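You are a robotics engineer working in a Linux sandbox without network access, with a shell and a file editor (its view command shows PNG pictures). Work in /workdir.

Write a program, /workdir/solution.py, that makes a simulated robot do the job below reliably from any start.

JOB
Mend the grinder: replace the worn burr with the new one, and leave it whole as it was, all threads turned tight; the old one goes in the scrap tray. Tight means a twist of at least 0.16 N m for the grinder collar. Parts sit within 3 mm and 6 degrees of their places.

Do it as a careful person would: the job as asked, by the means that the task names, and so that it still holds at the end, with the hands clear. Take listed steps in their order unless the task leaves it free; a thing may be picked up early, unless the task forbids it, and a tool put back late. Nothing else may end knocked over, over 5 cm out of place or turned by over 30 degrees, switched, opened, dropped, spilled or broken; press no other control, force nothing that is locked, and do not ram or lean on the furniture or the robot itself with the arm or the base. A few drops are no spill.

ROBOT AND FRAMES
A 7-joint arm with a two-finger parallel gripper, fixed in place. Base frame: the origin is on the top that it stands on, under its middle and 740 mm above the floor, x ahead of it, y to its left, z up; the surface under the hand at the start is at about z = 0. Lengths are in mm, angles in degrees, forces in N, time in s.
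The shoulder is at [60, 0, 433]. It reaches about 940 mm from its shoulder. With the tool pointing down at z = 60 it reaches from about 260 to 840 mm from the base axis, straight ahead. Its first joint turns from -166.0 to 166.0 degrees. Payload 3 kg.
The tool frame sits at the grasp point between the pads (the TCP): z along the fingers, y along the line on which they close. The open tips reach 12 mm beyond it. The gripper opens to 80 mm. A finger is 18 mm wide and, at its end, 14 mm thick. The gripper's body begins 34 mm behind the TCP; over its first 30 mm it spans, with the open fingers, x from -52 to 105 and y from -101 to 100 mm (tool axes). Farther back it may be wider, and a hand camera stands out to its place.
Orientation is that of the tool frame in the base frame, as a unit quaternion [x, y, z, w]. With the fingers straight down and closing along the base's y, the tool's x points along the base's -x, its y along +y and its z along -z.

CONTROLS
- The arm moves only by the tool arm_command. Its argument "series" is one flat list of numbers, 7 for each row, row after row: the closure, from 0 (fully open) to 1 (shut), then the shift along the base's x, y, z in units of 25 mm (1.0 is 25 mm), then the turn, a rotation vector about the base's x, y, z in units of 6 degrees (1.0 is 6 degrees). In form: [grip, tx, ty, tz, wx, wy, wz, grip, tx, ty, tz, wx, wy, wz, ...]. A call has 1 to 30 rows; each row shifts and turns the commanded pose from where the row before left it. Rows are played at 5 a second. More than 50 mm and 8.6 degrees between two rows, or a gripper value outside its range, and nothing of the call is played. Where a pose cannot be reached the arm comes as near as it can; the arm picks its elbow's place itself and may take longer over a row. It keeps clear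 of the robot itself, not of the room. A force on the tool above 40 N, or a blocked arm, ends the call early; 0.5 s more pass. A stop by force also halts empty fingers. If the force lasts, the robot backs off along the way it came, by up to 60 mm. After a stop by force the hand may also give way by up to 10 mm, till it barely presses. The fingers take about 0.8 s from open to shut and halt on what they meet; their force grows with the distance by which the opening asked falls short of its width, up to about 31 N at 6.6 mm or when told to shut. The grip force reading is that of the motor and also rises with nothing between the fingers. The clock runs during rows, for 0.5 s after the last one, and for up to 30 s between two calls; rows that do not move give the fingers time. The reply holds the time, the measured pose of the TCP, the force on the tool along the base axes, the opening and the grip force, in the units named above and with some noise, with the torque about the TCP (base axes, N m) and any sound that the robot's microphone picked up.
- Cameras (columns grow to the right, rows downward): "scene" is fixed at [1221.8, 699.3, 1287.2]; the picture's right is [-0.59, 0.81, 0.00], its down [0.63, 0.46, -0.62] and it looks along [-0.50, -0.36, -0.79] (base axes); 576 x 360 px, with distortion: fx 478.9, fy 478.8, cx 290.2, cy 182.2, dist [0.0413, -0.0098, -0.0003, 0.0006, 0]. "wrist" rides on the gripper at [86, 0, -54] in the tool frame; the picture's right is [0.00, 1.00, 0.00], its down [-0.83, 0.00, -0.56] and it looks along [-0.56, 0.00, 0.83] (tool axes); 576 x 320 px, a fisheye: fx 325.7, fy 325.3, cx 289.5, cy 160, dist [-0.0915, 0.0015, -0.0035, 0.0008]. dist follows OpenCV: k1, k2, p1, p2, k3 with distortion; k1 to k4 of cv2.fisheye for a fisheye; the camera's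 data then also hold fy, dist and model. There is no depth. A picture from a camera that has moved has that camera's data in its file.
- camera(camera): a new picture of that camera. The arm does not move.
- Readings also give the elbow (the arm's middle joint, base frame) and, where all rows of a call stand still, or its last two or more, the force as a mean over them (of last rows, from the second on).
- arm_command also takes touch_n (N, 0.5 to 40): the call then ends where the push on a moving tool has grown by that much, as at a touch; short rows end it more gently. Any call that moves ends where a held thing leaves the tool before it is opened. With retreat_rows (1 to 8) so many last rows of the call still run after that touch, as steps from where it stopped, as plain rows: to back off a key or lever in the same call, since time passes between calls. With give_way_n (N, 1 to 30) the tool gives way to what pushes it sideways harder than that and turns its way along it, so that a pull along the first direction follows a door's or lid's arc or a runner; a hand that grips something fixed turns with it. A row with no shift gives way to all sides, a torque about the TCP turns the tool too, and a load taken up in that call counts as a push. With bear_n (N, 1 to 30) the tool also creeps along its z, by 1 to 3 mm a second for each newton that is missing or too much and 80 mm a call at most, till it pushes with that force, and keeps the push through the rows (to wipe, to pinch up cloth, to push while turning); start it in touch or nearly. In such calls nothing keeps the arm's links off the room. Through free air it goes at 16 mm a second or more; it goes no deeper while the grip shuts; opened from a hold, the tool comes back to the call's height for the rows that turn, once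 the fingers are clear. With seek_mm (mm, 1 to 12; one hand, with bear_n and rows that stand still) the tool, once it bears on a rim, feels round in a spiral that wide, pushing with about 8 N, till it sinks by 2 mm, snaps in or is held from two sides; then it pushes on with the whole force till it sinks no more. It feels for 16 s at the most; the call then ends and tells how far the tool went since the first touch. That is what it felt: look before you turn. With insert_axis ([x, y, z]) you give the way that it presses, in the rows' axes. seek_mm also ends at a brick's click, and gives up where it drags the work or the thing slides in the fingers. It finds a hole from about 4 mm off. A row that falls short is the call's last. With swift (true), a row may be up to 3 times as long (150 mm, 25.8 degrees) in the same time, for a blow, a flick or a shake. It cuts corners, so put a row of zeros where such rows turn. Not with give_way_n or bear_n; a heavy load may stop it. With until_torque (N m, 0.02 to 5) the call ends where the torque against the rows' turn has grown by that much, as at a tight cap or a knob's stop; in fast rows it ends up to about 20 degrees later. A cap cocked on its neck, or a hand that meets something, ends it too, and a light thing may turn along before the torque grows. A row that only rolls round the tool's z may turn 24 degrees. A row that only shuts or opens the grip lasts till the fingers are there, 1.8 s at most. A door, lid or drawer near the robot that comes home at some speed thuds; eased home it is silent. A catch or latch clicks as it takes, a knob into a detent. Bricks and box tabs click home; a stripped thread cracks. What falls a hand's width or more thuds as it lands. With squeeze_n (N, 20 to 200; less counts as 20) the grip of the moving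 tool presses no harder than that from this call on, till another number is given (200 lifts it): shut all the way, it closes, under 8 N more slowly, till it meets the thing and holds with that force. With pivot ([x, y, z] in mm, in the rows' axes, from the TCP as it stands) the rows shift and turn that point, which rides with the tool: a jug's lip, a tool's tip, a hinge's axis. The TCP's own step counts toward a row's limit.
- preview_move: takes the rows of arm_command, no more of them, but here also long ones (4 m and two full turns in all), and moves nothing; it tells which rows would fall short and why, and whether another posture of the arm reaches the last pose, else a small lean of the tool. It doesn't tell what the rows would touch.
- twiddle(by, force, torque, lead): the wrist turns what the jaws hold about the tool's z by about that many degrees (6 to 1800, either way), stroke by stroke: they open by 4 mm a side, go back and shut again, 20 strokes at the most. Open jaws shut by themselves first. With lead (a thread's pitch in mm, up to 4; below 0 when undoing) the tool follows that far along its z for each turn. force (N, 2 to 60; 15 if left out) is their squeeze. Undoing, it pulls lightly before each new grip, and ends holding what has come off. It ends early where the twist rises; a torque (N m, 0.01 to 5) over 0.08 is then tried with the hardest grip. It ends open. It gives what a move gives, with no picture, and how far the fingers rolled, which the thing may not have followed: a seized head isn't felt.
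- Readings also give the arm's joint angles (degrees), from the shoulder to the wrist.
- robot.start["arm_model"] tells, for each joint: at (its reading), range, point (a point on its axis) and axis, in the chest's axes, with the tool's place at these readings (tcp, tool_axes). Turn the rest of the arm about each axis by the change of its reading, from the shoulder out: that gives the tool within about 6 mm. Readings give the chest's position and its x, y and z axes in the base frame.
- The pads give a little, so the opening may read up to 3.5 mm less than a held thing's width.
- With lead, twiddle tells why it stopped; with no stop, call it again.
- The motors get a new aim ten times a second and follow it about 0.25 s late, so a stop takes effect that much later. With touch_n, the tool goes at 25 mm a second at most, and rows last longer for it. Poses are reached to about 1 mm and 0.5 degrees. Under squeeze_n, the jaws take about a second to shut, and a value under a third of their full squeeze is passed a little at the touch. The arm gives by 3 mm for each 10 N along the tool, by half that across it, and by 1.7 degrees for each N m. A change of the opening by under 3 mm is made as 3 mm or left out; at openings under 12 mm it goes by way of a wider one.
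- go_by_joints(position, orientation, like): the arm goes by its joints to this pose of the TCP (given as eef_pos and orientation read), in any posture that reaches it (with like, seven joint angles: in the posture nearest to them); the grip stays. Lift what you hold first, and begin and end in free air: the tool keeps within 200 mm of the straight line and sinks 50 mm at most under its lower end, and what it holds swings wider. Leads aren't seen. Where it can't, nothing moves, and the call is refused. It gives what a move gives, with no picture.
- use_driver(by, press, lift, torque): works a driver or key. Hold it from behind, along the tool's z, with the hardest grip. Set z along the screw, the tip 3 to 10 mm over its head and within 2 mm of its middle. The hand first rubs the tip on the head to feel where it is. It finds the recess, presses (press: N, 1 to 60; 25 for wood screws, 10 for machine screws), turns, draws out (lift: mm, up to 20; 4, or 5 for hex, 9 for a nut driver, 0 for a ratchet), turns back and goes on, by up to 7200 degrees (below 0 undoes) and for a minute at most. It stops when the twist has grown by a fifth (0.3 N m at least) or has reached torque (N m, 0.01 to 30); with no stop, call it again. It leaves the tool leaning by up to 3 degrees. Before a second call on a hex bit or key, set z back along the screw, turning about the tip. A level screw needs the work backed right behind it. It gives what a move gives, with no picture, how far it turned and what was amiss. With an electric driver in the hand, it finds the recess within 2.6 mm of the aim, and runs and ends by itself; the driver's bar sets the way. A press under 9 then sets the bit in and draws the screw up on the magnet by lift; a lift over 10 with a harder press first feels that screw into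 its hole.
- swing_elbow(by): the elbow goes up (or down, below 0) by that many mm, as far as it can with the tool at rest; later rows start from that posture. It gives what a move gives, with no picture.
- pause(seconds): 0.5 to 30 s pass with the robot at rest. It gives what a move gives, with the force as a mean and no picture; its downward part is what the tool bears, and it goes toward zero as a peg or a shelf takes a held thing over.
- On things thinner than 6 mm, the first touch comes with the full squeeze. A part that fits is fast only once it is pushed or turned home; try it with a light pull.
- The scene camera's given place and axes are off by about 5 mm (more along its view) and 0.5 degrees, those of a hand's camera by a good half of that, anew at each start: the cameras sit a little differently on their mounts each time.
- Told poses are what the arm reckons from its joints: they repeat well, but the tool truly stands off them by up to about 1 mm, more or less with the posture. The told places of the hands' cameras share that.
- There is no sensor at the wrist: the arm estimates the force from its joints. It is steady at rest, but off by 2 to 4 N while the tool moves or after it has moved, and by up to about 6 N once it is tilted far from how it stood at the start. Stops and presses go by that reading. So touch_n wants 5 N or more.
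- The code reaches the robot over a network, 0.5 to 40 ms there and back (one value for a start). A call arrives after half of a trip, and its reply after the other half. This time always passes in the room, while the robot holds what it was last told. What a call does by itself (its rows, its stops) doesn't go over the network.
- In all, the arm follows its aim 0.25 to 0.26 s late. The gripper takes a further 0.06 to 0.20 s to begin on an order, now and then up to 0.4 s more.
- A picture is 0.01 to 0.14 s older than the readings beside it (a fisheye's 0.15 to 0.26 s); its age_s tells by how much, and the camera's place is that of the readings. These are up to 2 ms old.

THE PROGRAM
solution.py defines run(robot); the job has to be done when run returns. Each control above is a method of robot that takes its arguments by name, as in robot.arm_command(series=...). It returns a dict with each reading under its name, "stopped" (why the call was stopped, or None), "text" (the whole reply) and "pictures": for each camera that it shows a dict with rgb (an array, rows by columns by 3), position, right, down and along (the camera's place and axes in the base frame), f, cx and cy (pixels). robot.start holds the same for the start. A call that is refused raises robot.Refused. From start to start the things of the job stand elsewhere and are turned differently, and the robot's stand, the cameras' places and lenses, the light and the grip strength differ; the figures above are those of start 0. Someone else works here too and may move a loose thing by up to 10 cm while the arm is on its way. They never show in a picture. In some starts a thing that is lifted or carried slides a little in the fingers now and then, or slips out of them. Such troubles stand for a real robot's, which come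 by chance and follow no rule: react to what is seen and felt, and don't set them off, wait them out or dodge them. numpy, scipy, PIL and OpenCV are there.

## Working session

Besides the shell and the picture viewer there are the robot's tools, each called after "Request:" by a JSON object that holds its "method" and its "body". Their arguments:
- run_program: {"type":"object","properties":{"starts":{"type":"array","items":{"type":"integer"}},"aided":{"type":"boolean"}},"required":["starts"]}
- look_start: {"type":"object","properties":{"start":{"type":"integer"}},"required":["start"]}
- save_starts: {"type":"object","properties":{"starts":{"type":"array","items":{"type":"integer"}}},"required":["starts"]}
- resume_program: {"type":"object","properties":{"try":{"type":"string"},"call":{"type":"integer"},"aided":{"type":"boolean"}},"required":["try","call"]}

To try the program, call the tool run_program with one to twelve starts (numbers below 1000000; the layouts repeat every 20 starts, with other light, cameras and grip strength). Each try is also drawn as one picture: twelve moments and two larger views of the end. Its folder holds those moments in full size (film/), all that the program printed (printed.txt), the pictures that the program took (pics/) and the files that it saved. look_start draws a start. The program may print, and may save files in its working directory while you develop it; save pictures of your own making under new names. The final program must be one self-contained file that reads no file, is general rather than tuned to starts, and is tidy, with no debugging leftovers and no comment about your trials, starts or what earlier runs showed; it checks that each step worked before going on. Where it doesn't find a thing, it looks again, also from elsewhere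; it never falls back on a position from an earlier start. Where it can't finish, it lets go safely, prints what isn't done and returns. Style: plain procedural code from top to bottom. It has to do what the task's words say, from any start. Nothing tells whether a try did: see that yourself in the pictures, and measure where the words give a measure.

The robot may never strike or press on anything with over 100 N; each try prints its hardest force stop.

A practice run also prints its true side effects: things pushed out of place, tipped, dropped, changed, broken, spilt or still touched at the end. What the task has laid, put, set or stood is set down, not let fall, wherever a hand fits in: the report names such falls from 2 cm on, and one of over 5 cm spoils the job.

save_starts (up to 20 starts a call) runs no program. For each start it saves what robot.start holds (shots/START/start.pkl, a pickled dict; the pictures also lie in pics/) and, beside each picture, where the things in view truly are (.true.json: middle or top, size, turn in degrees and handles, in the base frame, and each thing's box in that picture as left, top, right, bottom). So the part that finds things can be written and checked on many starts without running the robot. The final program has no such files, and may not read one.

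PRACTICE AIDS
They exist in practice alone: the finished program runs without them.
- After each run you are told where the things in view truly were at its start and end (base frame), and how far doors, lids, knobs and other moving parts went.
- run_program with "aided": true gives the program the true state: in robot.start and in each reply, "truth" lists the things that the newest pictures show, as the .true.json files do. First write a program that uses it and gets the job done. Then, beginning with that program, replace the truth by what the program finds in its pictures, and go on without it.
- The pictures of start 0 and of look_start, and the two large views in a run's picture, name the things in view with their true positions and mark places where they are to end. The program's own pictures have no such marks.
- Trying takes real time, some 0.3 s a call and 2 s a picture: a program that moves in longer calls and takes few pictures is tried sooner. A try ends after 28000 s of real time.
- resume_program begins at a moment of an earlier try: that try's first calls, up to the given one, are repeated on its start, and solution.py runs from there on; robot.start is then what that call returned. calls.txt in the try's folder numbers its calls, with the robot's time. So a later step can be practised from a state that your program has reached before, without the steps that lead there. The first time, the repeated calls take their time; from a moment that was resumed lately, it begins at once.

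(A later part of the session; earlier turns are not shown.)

```bash
cd /workdir/dev; wc -l main.py shim.py; sed -n 1,420p main.py
```

```text
 1066 main.py
   65 shim.py
 1131 total
"""Replaces the worn burr of a coffee grinder.

The grinder is taken apart from the top, the worn burr is laid in the scrap tray, and the stack is
built up again on the new burr. Every part is found by fitting its outline to the hand camera's picture.
A pose of the tool is [x, y, z, yaw, pitch, roll], with zero angles for fingers straight down.
"""
import cv2
import numpy as np
from scipy import ndimage
from scipy.optimize import least_squares
from scipy.spatial.transform import Rotation

UP = np.array([0.0, 0.0, 1.0])
FLAT = np.array([1.0, 1.0, 0.0])
DOWN = Rotation.from_quat([0, 1, 0, 0])
SHOULDER = np.array([60.0, 0.0, 433.0])
CAMERA_AT = np.array([86.0, 0.0, -54.0])
HAND_BODY = np.array([(x, y, z) for x in (-52, -10, 35) for y in range(-100, 101, 25) for z in (-34, -100)]
                     + [(x, y, z) for x in (70, 105) for y in (-35, 0, 35) for z in (-34, -80)])
ARM_SPHERES = np.array([(0, 0, 55), (0, 80, 55), (-75, 80, 45), (-150, 50, 55), (-230, 0, 65)])  # along joints 5 and 6; radius
ELBOW_AND_FOREARM = np.array([0, 0, 1, 0, 1, 0, 0])
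SURVEY_HEIGHT = 480
SWING_HEIGHT = 340
HOVER = 38
TRAY_FLOOR = 4
GRINDER_TOP = 106
THREAD_PITCH = 2.0
THREAD_LENGTH = 6.0
TIGHT_TORQUE = 0.4

# profile: (radius, height) corners of the turned part; edges: the corners that show as lines;
# face: a circle on its top, whose warmth and brightness lie in the given ranges relative to the bench;
# home: height of its foot in the grinder; sunk: how much of it is hidden there; over: the part that centres it there;
# hold, side: where the TCP grips it; width: the opening then; open: the opening to go round it.
DARK = dict(warmth=(-9, -1.0), brightness=(-9, -0.2))
STEEL = dict(warmth=(-9, -0.9), brightness=(-1.2, 9))
BURR = dict(profile=[(15, 0.6), (21, 0.6), (21, 22.8), (19.8, 24), (16.5, 24), (14.9, 22.3)], edges=[1, 2, 5],
            face=(18, 24), home=105, sunk=14, over='seat', hold=28.5, side=0, width=41, open=62)
PARTS = {
    'lid': dict(DARK, profile=[(0, 0), (42, 0), (42, 7), (46.8, 7), (47, 9.6), (45.5, 11), (11, 11.4), (11, 27.5), (9.5, 29), (0, 29)],
                edges=[3, 4, 6, 7], face=(30, 11), home=224, over='hopper', hold=25, side=0, width=21, open=50),
    'hopper': dict(DARK, profile=[(12, 0), (16, 0), (16, 14), (25, 14), (25, 32), (46.2, 64), (46.2, 87), (43.8, 87), (43.8, 64), (22.5, 32), (12, 24)],
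                   edges=[3, 5, 6, 7, 8, 9], face=(17, 28), home=143, over='collar', hold=81, side=44.8, width=2.5, open=24),
    'collar': dict(DARK, profile=[(25, 0), (28.9, 0.2), (29, 46.1), (28, 47), (18, 47), (16.5, 45.7), (16.5, 33), (25, 33)],
                   edges=[1, 2, 5], face=(23, 47), home=109, over='ring', hold=39, side=0, width=57, open=80),
    'ring': dict(profile=[(11, 0), (14.5, 0), (14.5, 5.6), (22.6, 5.6), (22.6, 15.2), (21.7, 16), (13, 16), (11, 14)],
                 edges=[3, 4, 7], face=(17, 16), warmth=(-9, -0.8), brightness=(0.2, 9),
                 home=124, over='new burr', hold=15, side=0, width=44.5, open=66),
    'worn burr': dict(BURR, warmth=(-0.9, 9), brightness=(-9, -0.8)),
    'new burr': dict(BURR, **STEEL),
    'seat': dict(BURR, **STEEL, profile=[(22.1, 0), (24.3, 0), (24.3, 13.8), (22.1, 13.4)], edges=[2, 3], face=(23.2, 14), sunk=0),
}

state = {}


class Setback(Exception):
    """A step went wrong in a way that another attempt may mend."""


class Stuck(Exception):
    """The job cannot be finished."""


# ---------------------------------------------------------------- geometry

def unit(v):
    return v / np.maximum(np.linalg.norm(v, axis=-1, keepdims=True), 1e-9)


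def apart(a, b):
    return np.linalg.norm(a[..., :2] - b[..., :2], axis=-1)


def azimuth(point):
    return np.degrees(np.arctan2(point[..., 1], point[..., 0] - SHOULDER[0]))


def lean(axis):
    return np.degrees(np.arccos(np.clip(axis[2], -1, 1)))


def circle(radius, z, count=16):
    a = np.arange(count) * 2 * np.pi / count
    return np.stack([radius * np.cos(a), radius * np.sin(a), z + 0 * a], 1)


def plane_grid(centre, half, z, step):
    span = np.arange(-half, half + step / 2, step)
    x, y = np.meshgrid(centre[0] + span, centre[1] + span)
    return np.stack([x, y, z + 0 * x], -1)


def turn_between(a, b):
    across = np.cross(a, b)
    return Rotation.from_rotvec(unit(across) * np.arctan2(np.linalg.norm(across), a @ b))


def orientation(pose):
    return Rotation.from_euler('ZYX', np.array(pose)[..., 3:], degrees=True) * DOWN


def make_pose(point, rotation, near_yaw):
    angles = (rotation * DOWN.inv()).as_euler('ZYX', degrees=True)
    angles[0] += 360 * np.round((near_yaw - angles[0]) / 360)
    return np.array([*point, *angles])


def shifted(pose, by):
    return pose + np.array([*by, 0, 0, 0])


def backed(pose, distance):
    return shifted(pose, orientation(pose).apply([0, 0, -distance]))


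def size(name):
    """Radius and height of a part."""
    return np.max(PARTS[name]['profile'], 0)


# ---------------------------------------------------------------- pictures

def camera_frame(pic, mount=None):
    """Place and axes of a camera; for the hand's camera with the measured error of its mount."""
    if pic['model'] != 'fisheye':
        return pic['position'], pic['axes']
    mount = state['mount'] if mount is None else mount
    turn = Rotation.from_rotvec(mount[3:], degrees=True).as_matrix()
    return pic['position'] + mount[:3] @ pic['axes'], turn @ pic['axes']


def project(pic, points, mount=None):
    eye, axes = camera_frame(pic, mount)
    x, y, z = np.moveaxis((points - eye) @ axes.T, -1, 0)
    k = pic['dist']
    if pic['model'] == 'fisheye':
        rho = np.maximum(np.hypot(x, y), 1e-9)
        angle = np.arctan2(rho, z)
        q = np.minimum(angle, 1.3) ** 2
        scale = angle * (1 + q * (k[0] + q * (k[1] + q * (k[2] + q * k[3])))) / rho
    else:
        z = np.maximum(z, 1e-3)
        q = np.minimum((x * x + y * y) / z ** 2, 1)
        scale = (1 + q * (k[0] + q * (k[1] + q * k[4]))) / z
    return np.stack([pic['f'] * x * scale + pic['cx'], pic['fy'] * y * scale + pic['cy']], -1)


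def sample(image, uv, outside=np.nan):
    flat = uv.reshape(-1, 2)
    rows = np.resize(flat, (len(flat) // 1000 + 1, 1000, 2)).astype(np.float32)
    found = cv2.remap(image, rows, None, cv2.INTER_LINEAR, borderValue=[outside] * 4)
    return found.reshape(-1, *image.shape[2:])[:len(flat)].reshape(*uv.shape[:-1], *image.shape[2:])


def share(pic, mask, points):
    """The share of each set of points that falls on the mask."""
    return sample(np.float32(mask), project(pic, points), 0).mean(-1)


def prepare(picture, reading):
    """A picture with its linear light, its colours relative to the bench's wood, and the hand's state."""
    pic = dict(picture, position=np.array(picture['position'], float), tcp=np.array(reading['eef_pos'], float),
               tool=Rotation.from_quat(reading['orientation']).as_matrix(), opening=reading['opening'])
    u, _, vt = np.linalg.svd(np.array([pic['right'], pic['down'], pic['along']], float))
    pic['axes'] = u @ vt
    pic['light'] = cv2.GaussianBlur((pic['rgb'].astype(np.float32) / 255) ** 2.2, (0, 0), 0.6)
    red, green, blue = np.moveaxis(np.log(cv2.GaussianBlur(pic['light'], (0, 0), 0.8) + 0.002), -1, 0)
    colours = np.stack([red - green, green - blue, green], -1)
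    if pic['model'] not in state['wood']:
        brown = ((colours > [0.35, 0.5, -4]) & (colours < [1.2, 1.8, 0])).all(-1)
        state['wood'][pic['model']] = np.median(colours[brown], 0) if brown.any() else np.array([0.7, 1.0, -2.0])
    wood = state['wood'][pic['model']]
    woody = (np.abs(colours - wood) < [0.2, 0.25, 2]).all(-1)
    pic['tint'] = colours - np.float32(np.median(colours[woody], 0) if woody.mean() > 0.03 else wood)
    return pic


def is_wood(pic):
    red, yellow, bright = np.moveaxis(pic['tint'], -1, 0)
    return (np.abs(red) < 0.3) & (np.abs(yellow) < 0.55) & (bright > -1.8) & (red + yellow > -0.6)


def is_red(pic):
    return (pic['tint'][..., 0] > 0.6) & (pic['tint'][..., 1] < -0.3)


def is_yellow(pic):
    red, yellow, bright = np.moveaxis(pic['tint'], -1, 0)
    return (yellow > 0.45 + 1.5 * np.maximum(red, 0)) & (red < 0.3) & (bright > -1.5)


def is_dark(pic):
    red, yellow, bright = np.moveaxis(pic['tint'], -1, 0)
    return (red + yellow < -1.1) & (bright < -0.7)


def behind_fingers(pic, points):
    local = (points - pic['tcp']) @ pic['tool']
    hidden = np.zeros(points.shape[:-1], bool)
    for x in (-11, 0, 11):
        part = (CAMERA_AT[0] - x) / np.maximum(CAMERA_AT[0] - local[..., 0], 1e-3)
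        y = np.abs(local[..., 1]) * part - pic['opening'] / 2
        z = CAMERA_AT[2] + (local[..., 2] - CAMERA_AT[2]) * part
        hidden |= (part < 1) & (z < 15) & (y > -3) & (y < 20 + 1.5 * np.maximum(5 - z, 0))
    return hidden


# ---------------------------------------------------------------- finding the parts in a picture

def part_frame(pic, foot, axis):
    """Axes of a part, z along its axis and x towards the camera, and the camera's place in them."""
    eye = camera_frame(pic)[0] - foot
    x = unit(eye - (eye @ axis) * axis)
    axes = np.array([x, np.cross(axis, x), axis])
    return axes, axes @ eye


def outline(name, eye):
    """The lines that a part shows to an eye in its own frame: points, tangents and corner numbers (-1 on a flank)."""
    profile = np.array(PARTS[name]['profile'], float)
    points, tangents, corners = [], [], []
    for i in PARTS[name]['edges']:
        ring = circle(*profile[i], int(2.5 * profile[i, 0]))
        points.append(ring)
        tangents.append(unit(np.cross(UP, ring)))
        corners += [i] * len(ring)
    for start, end in zip(profile, profile[1:]):
        dr, dz = end - start
        cosine = (start[0] + dr / max(dz, 1e-6) * (eye[2] - start[1])) / eye[0]
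        if dz > 6 and abs(cosine) < 1:
            r, z = np.linspace(start, end, int(dz / 2.5) + 2)[1:-1].T
            for sine in np.sqrt(1 - cosine ** 2) * np.array([-1, 1]):
                points.append(np.stack([r * cosine, r * sine, z], 1))
                tangents.append(np.tile(unit(np.array([dr * cosine, dr * sine, dz])), (len(r), 1)))
                corners += [-1] * len(r)
    points, tangents = np.vstack(points), np.vstack(tangents)
    solid = cv2.fillPoly(np.zeros((400, 200), np.uint8), [np.int32(np.round(profile * 4 + [0, 8]))], 1)
    solid = cv2.erode(solid, np.ones((3, 3)))
    rays = points[:, None] + unit(eye - points)[:, None] * np.arange(1.0, 100)[:, None]
    r = np.minimum(np.hypot(rays[..., 0], rays[..., 1]) * 4 + 0.5, 199).astype(int)
    z = np.clip(rays[..., 2] * 4 + 8.5, 0, 399).astype(int)
    seen = ~solid[z, r].any(1)
    return points[seen], tangents[seen], np.array(corners)[seen]


def find_edges(pic, points, tangents, reach):
    """The picture's nearest clear edge across each point: its pixel, normal and weight, and whether it is in view."""
    uv = project(pic, points)
    along = unit(project(pic, points + 0.5 * tangents) - uv)
    normal = along[:, ::-1] * [1, -1]
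    steps = np.arange(-reach - 1, reach + 1.01, 0.5)
    strip = uv[:, None, None] + steps[:, None, None] * normal[:, None, None] + np.arange(-2, 3)[:, None] * along[:, None, None]
    light = sample(pic['light'], strip).mean(2)
    in_view = np.isfinite(light).all((1, 2)) & ~behind_fingers(pic, points)
    light = np.nan_to_num(light)
    slope = np.sqrt(((light[:, 2:] - light[:, :-2]) ** 2).mean(2))
    left, mid, right = slope[:, :-2], slope[:, 1:-1], slope[:, 2:]
    peaks = np.where((mid >= left) & (mid > right), mid / (light[:, 2:-2].mean(2) + 0.01), 0)
    best = np.argmax(np.sqrt(peaks) * np.exp(-0.7 * (steps[2:-2] / reach) ** 2), 1)
    left, mid, right, strength = (values[np.arange(len(uv)), best] for values in (left, mid, right, peaks))
    shift = steps[2:-2][best] + 0.25 * np.clip((right - left) / np.maximum(2 * mid - left - right, 1e-6), -1, 1)
    return uv + shift[:, None] * normal, normal, np.minimum(strength / 0.12, 1) * in_view, in_view


def fit_part(pic, name, foot, axis=UP, slack=(5, 5, 0, 0, 0, 0), reaches=(3, 2, 2), frame=np.eye(3)):
    """Pulls a part's outline onto the picture's edges; slack is how freely it shifts along and turns about the frame's axes."""
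    middle = size(name)[1] / 2
    hidden = PARTS[name].get('sunk', 0) - abs(foot[2] - PARTS[name]['home'])

    def moved(x):
        shift, turn = (x * slack).reshape(2, 3) @ frame.T
        turned = Rotation.from_rotvec(turn, degrees=True).apply(axis)
        return foot + shift + middle * (axis - turned), turned

    def misses(x):
        place, turned = moved(x)
        return ((project(pic, local @ part_frame(pic, place, turned)[0] + place) - uv) * normal).sum(1)

    x = np.zeros(6)
    for reach in reaches:
        axes, eye = part_frame(pic, *moved(x))
        local, tangents, _ = outline(name, eye)
        local, tangents = local[local[:, 2] >= hidden], tangents[local[:, 2] >= hidden]
        uv, normal, weight, in_view = find_edges(pic, local @ axes + moved(x)[0], tangents @ axes, reach)
        miss = misses(x)
        slopes = np.array([(misses(x + 1e-3 * e) - miss) / 1e-3 if s else 0 * miss for e, s in zip(np.eye(6), slack)])
        for _ in range(3):
            trust = slopes * weight / (1 + (3 * miss / reach) ** 2) / 4
            step = np.linalg.solve(trust @ slopes.T + np.eye(6), trust @ miss + x)
            x, miss = x - step, miss - step @ slopes
    match = (weight * np.exp(-0.5 * miss ** 2)).sum() / max(in_view.sum(), 0.4 * len(in_view))
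    return dict(foot=moved(x)[0], axis=moved(x)[1], match=match)


def best_fit(fits):
    return max(fits, key=lambda fit: fit['match'])


def has_colour(pic, name, fit):
    part = PARTS[name]
    face = circle(*part['face'], 32) @ part_frame(pic, fit['foot'], fit['axis'])[0] + fit['foot']
    red, yellow, bright = np.median(np.nan_to_num(sample(pic['tint'], project(pic, face))), 0)
    return part['warmth'][0] < red + yellow < part['warmth'][1] and part['brightness'][0] < bright < part['brightness'][1]


def circle_scores(pic, name, foot, half, step):
    """How well the circles of an upright part agree with the picture at each place of a square round foot."""
    axes, eye = part_frame(pic, foot, UP)
    local, _, corners = outline(name, eye)
    rim = int(50 / step)
    total = 0
    for i in PARTS[name]['edges']:
        grid = plane_grid(foot, half + rim * step, foot[2] + PARTS[name]['profile'][i][1], step)
        view = cv2.GaussianBlur(sample(pic['light'], project(pic, grid)), (0, 0), 1.0)
        dy, dx = np.gradient(np.log(view + 0.01), axis=(0, 1))
        slope = np.nan_to_num(((dx + 1j * dy) ** 2).mean(2))
        slope /= np.abs(slope) + 0.004 * step ** 2
        x, y, _ = (local[corners == i] @ axes).T
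        kernel = np.zeros((2 * rim + 1, 2 * rim + 1), complex)
        np.add.at(kernel, (np.round(y / step).astype(int) + rim, np.round(x / step).astype(int) + rim), np.exp(2j * np.arctan2(y, x)))
        total = total + sum(cv2.filter2D(np.float32(side(slope)), -1, np.float32(side(kernel))) for side in (np.real, np.imag))
    return total[rim:-rim, rim:-rim] / (corners >= 0).sum()


def find_upright(pic, name, foot, half):
    """The part standing at the height of foot and within half of it, or None."""
    step = 0.5 if half <= 30 else 1.0 if half <= 200 else 2.0
    scores = circle_scores(pic, name, foot, half, step)
    peaks = (scores == ndimage.maximum_filter(scores, 7)) & (scores > 0.3)
    places = plane_grid(foot, half, foot[2], step)[peaks][np.argsort(-scores[peaks])]
    coloured = [place for place in places[:60] if has_colour(pic, name, dict(foot=place, axis=UP))]
    fits = [fit_part(pic, name, place) for place in coloured[:4]]
    return best_fit(fits) if fits and best_fit(fits)['match'] > 0.55 else None


def find_leaning(pic, name, foot, axis):
    """The part near the given pose, free to have risen and leant, or None."""
    fit = fit_part(pic, name, foot, axis, (4, 4, 4, 5, 5, 0), (8, 5, 3, 2, 2))
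    if fit['match'] < 0.7:
        shifts = [np.zeros(3), 5 * UP, -5 * UP, *circle(5, 0, 4)]
        axes = [axis, *unit(axis + circle(0.2, 0, 4))]
        top = foot + size(name)[1] * axis
        fit = best_fit([fit] + [fit_part(pic, name, top + shift - size(name)[1] * other, other, (6, 6, 6, 10, 10, 0), (12, 8, 5, 3, 2, 2))
                                for shift in shifts for other in axes])
    return fit if fit['match'] > 0.5 else None


def calibrate(pics, foot):
    """Finds the error of the hand camera's mount from views of the lid, and returns the lid's place."""
    def misses(x):
        found = [((project(pic, rim + [*x[6:], foot[2]], x[:6]) - uv) * normal).sum(1) * weight for pic, rim, uv, normal, weight in views]
        return np.concatenate([*found, x[:3] / 2, x[3:6] / 0.2])

    for _ in range(2):
        views = []
        for pic in pics:
            fit = best_fit([fit_part(pic, 'lid', foot + shift, UP, (6, 6, 4, 0, 0, 0), (12, 8, 5, 3, 2)) for shift in (0, *circle(4, 0, 3))])
            if fit['match'] > 0.5:
                axes, eye = part_frame(pic, fit['foot'], UP)
                local, tangents, corners = outline('lid', eye)
                rim, tangents = local[corners >= 0] @ axes, tangents[corners >= 0] @ axes
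                uv, normal, weight, _ = find_edges(pic, rim + fit['foot'], tangents, 2)
                miss = np.linalg.norm(project(pic, rim + fit['foot']) - uv, axis=1)
                views.append((pic, rim, uv, normal, np.sqrt(weight / (1 + 4 * miss ** 2))))
        if len(views) < len(pics) - 2:
            raise Setback('the lid was not seen in enough views')
        x = least_squares(misses, [*state['mount'], *foot[:2]]).x
        state['mount'], foot = x[:6], np.array([*x[6:], foot[2]])
    return foot


def guess_grinder(pic):
    """Places where a red box shows under a dark neck and a round dark lid, the likeliest first."""
    grid = plane_grid(SHOULDER, 800, 0, 10)
    red = share(pic, is_red(pic), grid[..., None, :] + np.vstack([circle(45, z, 12) for z in (40, 65, 90)]))
    lid = share(pic, is_dark(pic), grid[..., None, :] + np.vstack([circle(36, 235), circle(15, 235, 6), circle(15, 140, 6)]))
    beside = share(pic, is_dark(pic), grid[..., None, :] + circle(64, 235))
    score = np.minimum(red / 0.3, 1) * lid ** 2 * (1 - 0.7 * beside)
    peaks = (score == ndimage.maximum_filter(score, 15)) & (score > 0.05)
    return list(grid[peaks][np.argsort(-score[peaks])][:3])


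def find_tray(pic, near, half):
    """The middle of the yellow tray and the share of it that shows, or None."""
    grid = plane_grid(near, half, 20, 2)
    yellow = np.uint8(sample(np.float32(is_yellow(pic)), project(pic, grid), 0) > 0.5)
    labels, count = ndimage.label(ndimage.binary_opening(yellow, iterations=2))
    if not count:
        return None
    points = grid[labels == 1 + np.argmax(np.bincount(labels.ravel())[1:])]
    middle, sides, _ = cv2.minAreaRect(np.float32(points[:, :2]))
    shown = sides[0] * sides[1] / (140 * 120)
    return (np.array([*middle, TRAY_FLOOR]), shown) if 0.15 < shown < 1.8 else None


# ---------------------------------------------------------------- the arm

def arm_chain(joints):
    """For rows of joint angles: points on the joints' axes and the TCP; the joints' axes and the tool's."""
    model = state['arm']
    points = np.tile(np.vstack([model['point'], model['tcp']]) + SHOULDER * UP, (len(joints), 1, 1))
    axes = np.tile(np.vstack([model['axis'], model['tool_axes']]), (len(joints), 1, 1))
    for i in range(7):
        turn = Rotation.from_rotvec(axes[:, i] * (model['at'][i] - joints[:, i, None]), degrees=True).as_matrix()
        points[:, i + 1:] = points[:, i, None] + (points[:, i + 1:] - points[:, i, None]) @ turn
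        axes[:, i + 1:] = axes[:, i + 1:] @ turn
    return points, axes


def solve_joints(poses, joints):
    """Joint angles for the poses, found from the given ones, and whether they get there well within their ranges."""
    low, high = np.transpose(state['arm']['range']) + [[4], [-4]]
    wanted, home = orientation(poses), joints
    for pull in np.geomspace(3e-2, 1e-5, 18):
        points, axes = arm_chain(joints)
        turn = wanted * Rotation.from_matrix(axes[:, 7:])
        miss = np.hstack([(poses[:, :3] - points[:, 7]) / 5, turn.as_rotvec(degrees=True)])
        slopes = np.concatenate([np.cross(axes[:, :7], points[:, 7:] - points[:, :7]) * np.pi / 900, axes[:, :7]], 2)
        beyond = joints - np.clip(joints, low, high)
```

```bash
cd /workdir/dev; sed -n 420,800p main.py
```

```text
        beyond = joints - np.clip(joints, low, high)
        stiffness = pull * ELBOW_AND_FOREARM + (beyond != 0)
        normal = slopes @ slopes.transpose(0, 2, 1) + (stiffness + pull)[..., None] * np.eye(7)
        step = np.linalg.solve(normal, slopes @ miss[..., None] - (pull * ELBOW_AND_FOREARM * (joints - home) + beyond)[..., None])[..., 0]
        joints = joints + step / np.maximum(np.abs(step).max(1, keepdims=True) / 20, 1)
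    return joints, (np.abs(miss).max(1) < 0.5) & (np.abs(beyond).max(1) < 1)


def postures(poses):
    """Joint angles for the poses, with the elbow up and the forearm untwisted where that reaches; and which reach."""
    joints, reached = np.zeros((len(poses), 7)), np.zeros(len(poses), bool)
    for twist in (0, 110, -110):
        rest = np.flatnonzero(~reached)
        if len(rest):
            bearing = azimuth(poses[rest])[:, None]
            guess = [0, 35, 0, 125, twist, 20, -twist] + bearing * [1, 0, 0, 0, 0, 0, 1] - poses[rest, 3:4] * np.eye(7)[6]
            found, good = solve_joints(poses[rest], guess)
            reached[rest] = good
            joints[rest] = np.where(good[:, None] | (twist == 0), found, joints[rest])
    return joints, reached


# ---------------------------------------------------------------- the room round the hand

def grinder_centre():
    return state['where']['seat']['foot'] * FLAT


def in_grinder(place):
    return apart(place['foot'], grinder_centre()) < 40 and place['foot'][2] > 95


def map_bench(pics):
    """Maps the bench: a cell is no higher than the lowest point over it behind which a camera sees wood.

    The far rim of the bench counts as high, since a wall may stand there.
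    """
    centre = grinder_centre()
    grid = plane_grid(centre, 640, 0, 10)
    heights = np.full(grid.shape[:2], 300.0)
    for pic in pics:
        clear = cv2.erode(np.float32(is_wood(pic) | is_yellow(pic)), np.ones((2, 2)))
        for z in (0, 15, 30, 50, 70, 90, 110, 130, 160, 190, 220, 260):
            heights[(sample(clear, project(pic, grid + z * UP), 0) > 0.9) & (heights > z)] = z
    hull = cv2.convexHull(np.argwhere(ndimage.binary_opening(heights == 0, iterations=3))[:, ::-1].astype(np.int32))
    bench = cv2.fillConvexPoly(np.zeros(heights.shape, np.uint8), hull, 1) > 0
    heights[~ndimage.binary_erosion(bench, iterations=2)] = 0
    heights[apart(grid, state['where']['new burr']['foot']) < 40] = 0
    grinder = apart(grid, centre) < 135
    heights[grinder] = np.minimum(heights[grinder], 110)
    plate = (np.abs(grid[..., :2] - [-18, 40]) < [175, 178]).all(-1)
    heights[plate] = 100
    heights[apart(grid, SHOULDER) < 85] = 300
    inland = 10 * ndimage.distance_transform_edt(bench)
    far_rim = (apart(grid, centre) > 470) & (inland < 170) & ~plate
    heights[far_rim] = 300
    state.update(grid=grid, heights=heights, inland=inland)


def obstacle_heights(without):
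    heights = state['heights'].copy()
    for middle, radius, top in ((state['tray'], 90, 28), (grinder_centre(), 60, 110), (grinder_centre(), 26, 119)):
        under = apart(state['grid'], middle) < radius
        heights[under] = np.maximum(heights[under], top)
    for name, place in state['where'].items():
        if name not in (without, state['held'], 'seat'):
            radius, height = size(name)
            middle = place['foot'] + place['axis'] * height / 2
            upright = abs(place['axis'][2])
            under = apart(state['grid'], middle) < radius + 3 + height / 2 * np.sqrt(1 - upright ** 2)
            heights[under] = np.maximum(heights[under], middle[2] + upright * height / 2 + radius * np.sqrt(1 - upright ** 2))
    return heights


def distance_field(without=None):
    solid = obstacle_heights(without)[..., None] > 10 * np.arange(46) + 3
    return 10 * ndimage.distance_transform_edt(~solid) - 6


def hand_spheres(opening):
    """Spheres [x, y, z, radius] in the tool's frame that cover the hand, its camera and what it holds."""
    spheres = [(*point, 0) for point in HAND_BODY]
    spheres += [(0, side * (opening / 2 + out), z, 10) for side in (-1, 1) for out, z in ((7, 2), (22, -22))]
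    spheres += [(0, 0, z, 55) for z in (-130, -200)]
    if state['held']:
        foot, axis = state['in_hand']
        turn = turn_between(UP, axis)
        for r, z in PARTS[state['held']]['profile']:
            spheres += [(*point, 0) for point in turn.apply(circle(r, z, 8)) + foot]
    return np.array(spheres, float)


def clearance(field, poses, joints, opening):
    """The least distance from the mapped things to the hand, wrist and forearm, for each pose."""
    spheres = hand_spheres(opening)
    hand = poses[:, None, :3] + spheres[:, :3] @ orientation(poses).as_matrix().transpose(0, 2, 1)
    points, axes = arm_chain(joints)
    arm = points[:, 5, None] - points[:, 7, None] + ARM_SPHERES[:, :2] @ axes[:, 4:6]
    leeway = [arm @ Rotation.from_rotvec(turn * axes[:, 6], degrees=True).as_matrix() for turn in (-20, 20)]
    cells = (np.hstack([hand, poses[:, None, :3] + np.hstack(leeway)]) - state['grid'][0, 0])[..., [1, 0, 2]] / 10
    distances = ndimage.map_coordinates(field, np.moveaxis(cells, -1, 0), order=1, mode='nearest')
    return (distances - np.r_[spheres[:, 3], ARM_SPHERES[:, 2], ARM_SPHERES[:, 2]]).min(1)


# ---------------------------------------------------------------- moving

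def measured_pose():
    reply = state['reply']
    point = np.array(reply['eef_pos'], float)
    return make_pose(point, Rotation.from_quat(reply['orientation']), azimuth(point) - reply['joint angles'][6])


def held_place():
    pose = measured_pose()
    foot, axis = state['in_hand']
    return pose[:3] + orientation(pose).apply(foot), orientation(pose).apply(axis)


def record_grip(foot, axis):
    pose = measured_pose()
    state['in_hand'] = orientation(pose).inv().apply([foot - pose[:3], axis])


def lose_part():
    name, foot = state['held'], held_place()[0]
    landing = dict(foot=foot, axis=UP, fell=True)
    landing['foot'] = grinder_centre() + resting_height(name) * UP if in_grinder(landing) else foot * FLAT
    state['where'][name].update(landing)
    state['held'] = None
    raise Setback(f'the {name} slipped out of the fingers')


def note(reply):
    """Keeps the readings, and raises a setback if the held part has left the fingers."""
    state['reply'] = reply
    if state['held'] and reply['opening'] < max(PARTS[state['held']]['width'] - 8, 0.5):
        lose_part()
    return reply


def rows_through(waypoints, step, turn):
    poses = [measured_pose()]
    for pose in waypoints:
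        change = pose - poses[-1]
        count = int(np.ceil(max(np.linalg.norm(change[:3]) / step, np.abs(change[3:]).sum() / turn, 1)))
        poses += list(np.linspace(poses[-1], pose, count + 1)[1:])
    poses = np.array(poses)
    turns = (orientation(poses[1:]) * orientation(poses[:-1]).inv()).as_rotvec(degrees=True)
    return np.column_stack([np.full(len(turns), state['closure']), np.diff(poses[:, :3], axis=0) / 25, turns / 6])


def move(robot, *waypoints, step=30, turn=8, rest=0, **limits):
    """Moves the tool straight through the waypoints; tells whether it got there without a stop."""
    rows = rows_through(waypoints + waypoints[-1:] * rest, step, turn)
    for first in range(0, len(rows), 30):
        reply = note(robot.arm_command(series=rows[first:first + 30].ravel().tolist(), **limits))
        if reply['stopped']:
            return False
    return True


def rise(robot, by, **limits):
    return move(robot, shifted(measured_pose(), by * UP), **limits)


def set_opening(robot, opening):
    state['closure'] = 1 - opening / 80
    return note(robot.arm_command(series=[state['closure'], 0, 0, 0, 0, 0, 0]))['opening']


def route(goal, room):
    """Waypoints round the robot's base to the goal, raised wherever something is in the way."""
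    ends = np.array([measured_pose(), goal])
    count = int(max(apart(*ends) / 25, abs(ends[0, 3] - ends[1, 3]) / 8)) + 2
    poses = np.linspace(*ends, count)
    bearing, radius = np.radians(np.linspace(*azimuth(ends), count)), np.linspace(*apart(ends, SHOULDER), count)
    poses[:, :2] = SHOULDER[:2] + np.stack([radius * np.cos(bearing), radius * np.sin(bearing)], 1)
    if 'grid' in state:
        field, opening = distance_field(), max(state['reply']['opening'], 80 * (1 - state['closure']))
        joints = solve_joints(poses, np.tile(state['reply']['joint angles'], (count, 1)))[0]
        near_ends = clearance(field, ends, joints[[0, -1]], opening) + 0.5 * apart(poses[:, None], ends) - 3
        margin = np.minimum(room, near_ends.min(1))
        for _ in range(40):
            poses[(clearance(field, poses, joints, opening) < margin) & (poses[:, 2] < SWING_HEIGHT), 2] += 10
        poses[:, 2] = np.minimum(np.maximum.accumulate(poses[:, 2]), np.maximum.accumulate(poses[::-1, 2])[::-1])
    return [*poses, goal]


def high_over(pose):
    """The nearest pose in which the arm can swing freely."""
    outward = (pose[:3] - SHOULDER) * FLAT
    place = SHOULDER * FLAT + unit(outward) * np.clip(np.linalg.norm(outward), 340, 700) + max(pose[2], SWING_HEIGHT) * UP
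    return np.array([*place, *pose[3:]])


def swing(robot, goal, joints):
    """Takes the arm by its joints, high over the bench, into the posture that the goal needs."""
    move(robot, *route(high_over(measured_pose()), 25))
    high = high_over(goal)
    like = solve_joints(high[None], joints[None])[0][0]
    try:
        note(robot.go_by_joints(position=high[:3].tolist(), orientation=orientation(high).as_quat().tolist(), like=like.tolist()))
    except robot.Refused:
        raise Setback('the arm did not get into its posture')


def travel(robot, goal):
    joints = postures(goal[None])[0][0]
    far = apart(goal, measured_pose()) > 60 or np.abs(goal - measured_pose())[3:].max() > 20
    if far and (np.abs(joints - state['reply']['joint angles']) * ELBOW_AND_FOREARM).max() > (70 if state['held'] else 35):
        swing(robot, goal, joints)
    if not move(robot, *route(goal, 25), step=20 if state['held'] else 35, rest=2):
        rise(robot, 60)
        if not move(robot, *route(goal, 120), rest=2, touch_n=12):
            raise Setback('the hand did not get through')


def choose_pose(name, poses, costs):
    """The number of the reachable pose with most room and least cost for taking or leaving a part."""
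    joints, reached = postures(poses)
    room = clearance(distance_field(name), poses, joints, PARTS[name]['open'])
    lowest = (poses[:, None, 2] + orientation(poses).as_matrix()[:, 2] @ HAND_BODY.T).min(1)
    scores = np.minimum(room, 20) + 0.2 * np.minimum(room, 50) - costs - 0.1 * np.abs(joints[:, 4])
    if not (reached & (lowest > 5)).any():
        raise Setback(f'the place of the {name} is out of reach')
    return np.argmax(np.where(reached & (lowest > 5), scores, -np.inf))


def take_picture(robot, camera='wrist'):
    return prepare(robot.camera(camera=camera)['pictures'][camera], state['reply'])


def look_from(robot, pose):
    state['closure'] = 1 if state['held'] else 0
    travel(robot, pose)
    return take_picture(robot)


def overview_pose(point, height, turn):
    """A pose with the fingers down that has the point in view, as far as the arm comfortably gets there."""
    yaw = azimuth(point) + turn
    outward = (point - SHOULDER) * FLAT + orientation([0, 0, 0, yaw, 0, 0]).apply([40, 0, 0])
    place = SHOULDER * FLAT + unit(outward) * np.clip(np.linalg.norm(outward), 320, 680) + height * UP
    return np.array([*place, yaw, 0, 0])


# ---------------------------------------------------------------- getting to know the bench

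def find_grinder(robot):
    """Looks for the lid from above, where the scene camera suggests it and round the hand's own place."""
    here = measured_pose()[:3] * FLAT
    for turn in (-75, 5, 90, 170):
        for guess in guess_grinder(take_picture(robot, 'scene')) + [here]:
            pic = look_from(robot, overview_pose(guess, SURVEY_HEIGHT, turn))
            lid = find_upright(pic, 'lid', guess * FLAT + PARTS['lid']['home'] * UP, 300)
            if lid:
                return lid['foot']
    raise Stuck('the grinder was not found')


def survey(robot):
    """Finds the grinder, the tray and the new burr, maps the bench and calibrates the hand's camera."""
    state['mount'] = np.zeros(6)
    rise(robot, SURVEY_HEIGHT - measured_pose()[2])
    lid = find_grinder(robot)
    wide = [look_from(robot, overview_pose(lid, SURVEY_HEIGHT, turn)) for turn in (-75, 5, 90, 170)]
    lid = calibrate(wide, lid)
    near = [look_from(robot, np.array([*lid[:2], height, azimuth(lid) + turn, 0, 0]))
            for height, turn in ((320, 135), (320, -45), (320, 45), (272, 45))]
    lid = calibrate(wide + near, lid)
    if fit_part(near[-1], 'lid', lid)['match'] < 0.5:
        raise Setback('the views of the grinder do not agree')
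    state['yaw'] = azimuth(lid) + 45
    state['where'] = {name: dict(foot=lid * FLAT + part['home'] * UP, axis=UP, yaw=state['yaw'], fell=False)
                      for name, part in PARTS.items()}
    pics = wide + [take_picture(robot, 'scene')]
    burrs, trays = [], []
    for aside in (None, *circle(150, 0, 4)):
        if aside is not None:
            rise(robot, SURVEY_HEIGHT - measured_pose()[2])
            wide = [look_from(robot, overview_pose(lid + aside, SURVEY_HEIGHT, turn)) for turn in (-45, 135)]
        burrs += filter(None, [find_upright(pic, 'new burr', lid * FLAT, 460) for pic in wide])
        trays += filter(None, [find_tray(pic, lid, 600) for pic in wide])
        if burrs and trays:
            state['where']['new burr'].update(best_fit(burrs))
            state['tray'] = min(trays, key=lambda tray: abs(tray[1] - 1.1))[0]
            return map_bench(pics)
    raise Stuck('the scrap tray was not found' if burrs else 'the new burr was not found')


# ---------------------------------------------------------------- finding a part again

def resting_height(name):
    """The height at which a part comes to rest when it is put into the grinder."""
    return PARTS[name]['home'] + (THREAD_LENGTH if name == 'collar' else 0)


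def plausible(name, fit):
    """Whether a fit is neither sunk into the grinder nor at the place of another part on the bench."""
    if apart(fit['foot'], grinder_centre()) < 25:
        return fit['foot'][2] > PARTS[name]['home'] - 4
    return all(apart(fit['foot'], place['foot']) > 25 for other, place in state['where'].items()
               if other != name and not in_grinder(place))


def recognise(pic, name, half):
    """The part in a picture, within half of where it is expected, or None."""
    place = state['where'][name]
    spot = place['foot'] * FLAT
    if in_grinder(place):
        for span in (20, half):
            fits = [find_upright(pic, name, spot + z * UP, span) for z in {PARTS[name]['home'], resting_height(name)}]
            fit = best_fit(filter(None, fits)) if any(fits) else None
            free = find_leaning(pic, name, (fit or place)['foot'], (fit or place)['axis'])
            if free and (not fit or free['foot'][2] > fit['foot'][2] + 1.8 and free['match'] > fit['match'] + 0.04):
                fit = free
            if fit and plausible(name, fit):
                return fit
    if place['fell'] or not in_grinder(place):
        for span in (20, half):
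            fit = find_upright(pic, name, spot, span)
            if fit and apart(fit['foot'], state['tray']) < 65:
                fit = find_upright(pic, name, fit['foot'] + TRAY_FLOOR * UP, 20)
            if fit and plausible(name, fit):
                return fit
    return None


def search(robot, name):
    """Looks for a part from higher up and from several sides."""
    foot = state['where'][name]['foot']
    for point, height in ((foot, foot[2] + 260), (grinder_centre(), SURVEY_HEIGHT)):
        for turn in (90, 5, -75, 170):
            found = recognise(look_from(robot, overview_pose(point, min(height, SURVEY_HEIGHT), turn)), name, height)
            if found:
                return found
    raise Stuck(f'the {name} was not found')


def grasp_pose(name):
    part, place = PARTS[name], state['where'][name]
    choices = [(state['yaw'], 0)]
    if not in_grinder(place):
        yaws = [place['yaw'], *azimuth(place['foot']) + np.arange(-75, 166, 15)]
        choices = [(yaw, pitch) for yaw in yaws for pitch in (0, 12, -12, 24, -24) if -80 < yaw - azimuth(place['foot']) < 170]
    poses = []
    for yaw, pitch in choices:
        turn = turn_between(UP, place['axis']) * orientation([0, 0, 0, yaw, pitch, 0])
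        point = place['foot'] + place['axis'] * (part['hold'] + 0.11 * abs(pitch)) + turn.apply([0, part['side'], 0])
        poses.append(make_pose(point, turn, yaw))
    costs = [0.03 * abs(yaw - place['yaw']) + 0.6 * abs(pitch) for yaw, pitch in choices]
    return poses[choose_pose(name, np.array(poses), costs)]


def locate(robot, name):
    """Finds a part from close above and returns its place."""
    place = state['where'][name]
    for _ in range(4):
        expected = place['foot']
        close = recognise(look_from(robot, backed(grasp_pose(name), 72)), name, 130)
        place.update(close or search(robot, name))
        if close and np.linalg.norm(place['foot'] - expected) < 12:
            return place
    raise Setback(f'the {name} was not seen clearly')


def locate_in_grinder(robot, name):
    """Finds a part that sits in the grinder; the rest of the grinder has moved along with it."""
    others = [place for other, place in state['where'].items() if other != name and in_grinder(place)]
    before = state['where'][name]['foot']
    shift = (locate(robot, name)['foot'] - before) * FLAT
    for place in others:
        place['foot'] = place['foot'] + shift


def is_seated(name, height):
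    place, support = state['where'][name], state['where'][PARTS[name]['over']]
    return abs(place['foot'][2] - height) < 2.5 and lean(place['axis']) < 4 and apart(place['foot'], support['foot']) < 3


# ---------------------------------------------------------------- taking and leaving a part
```

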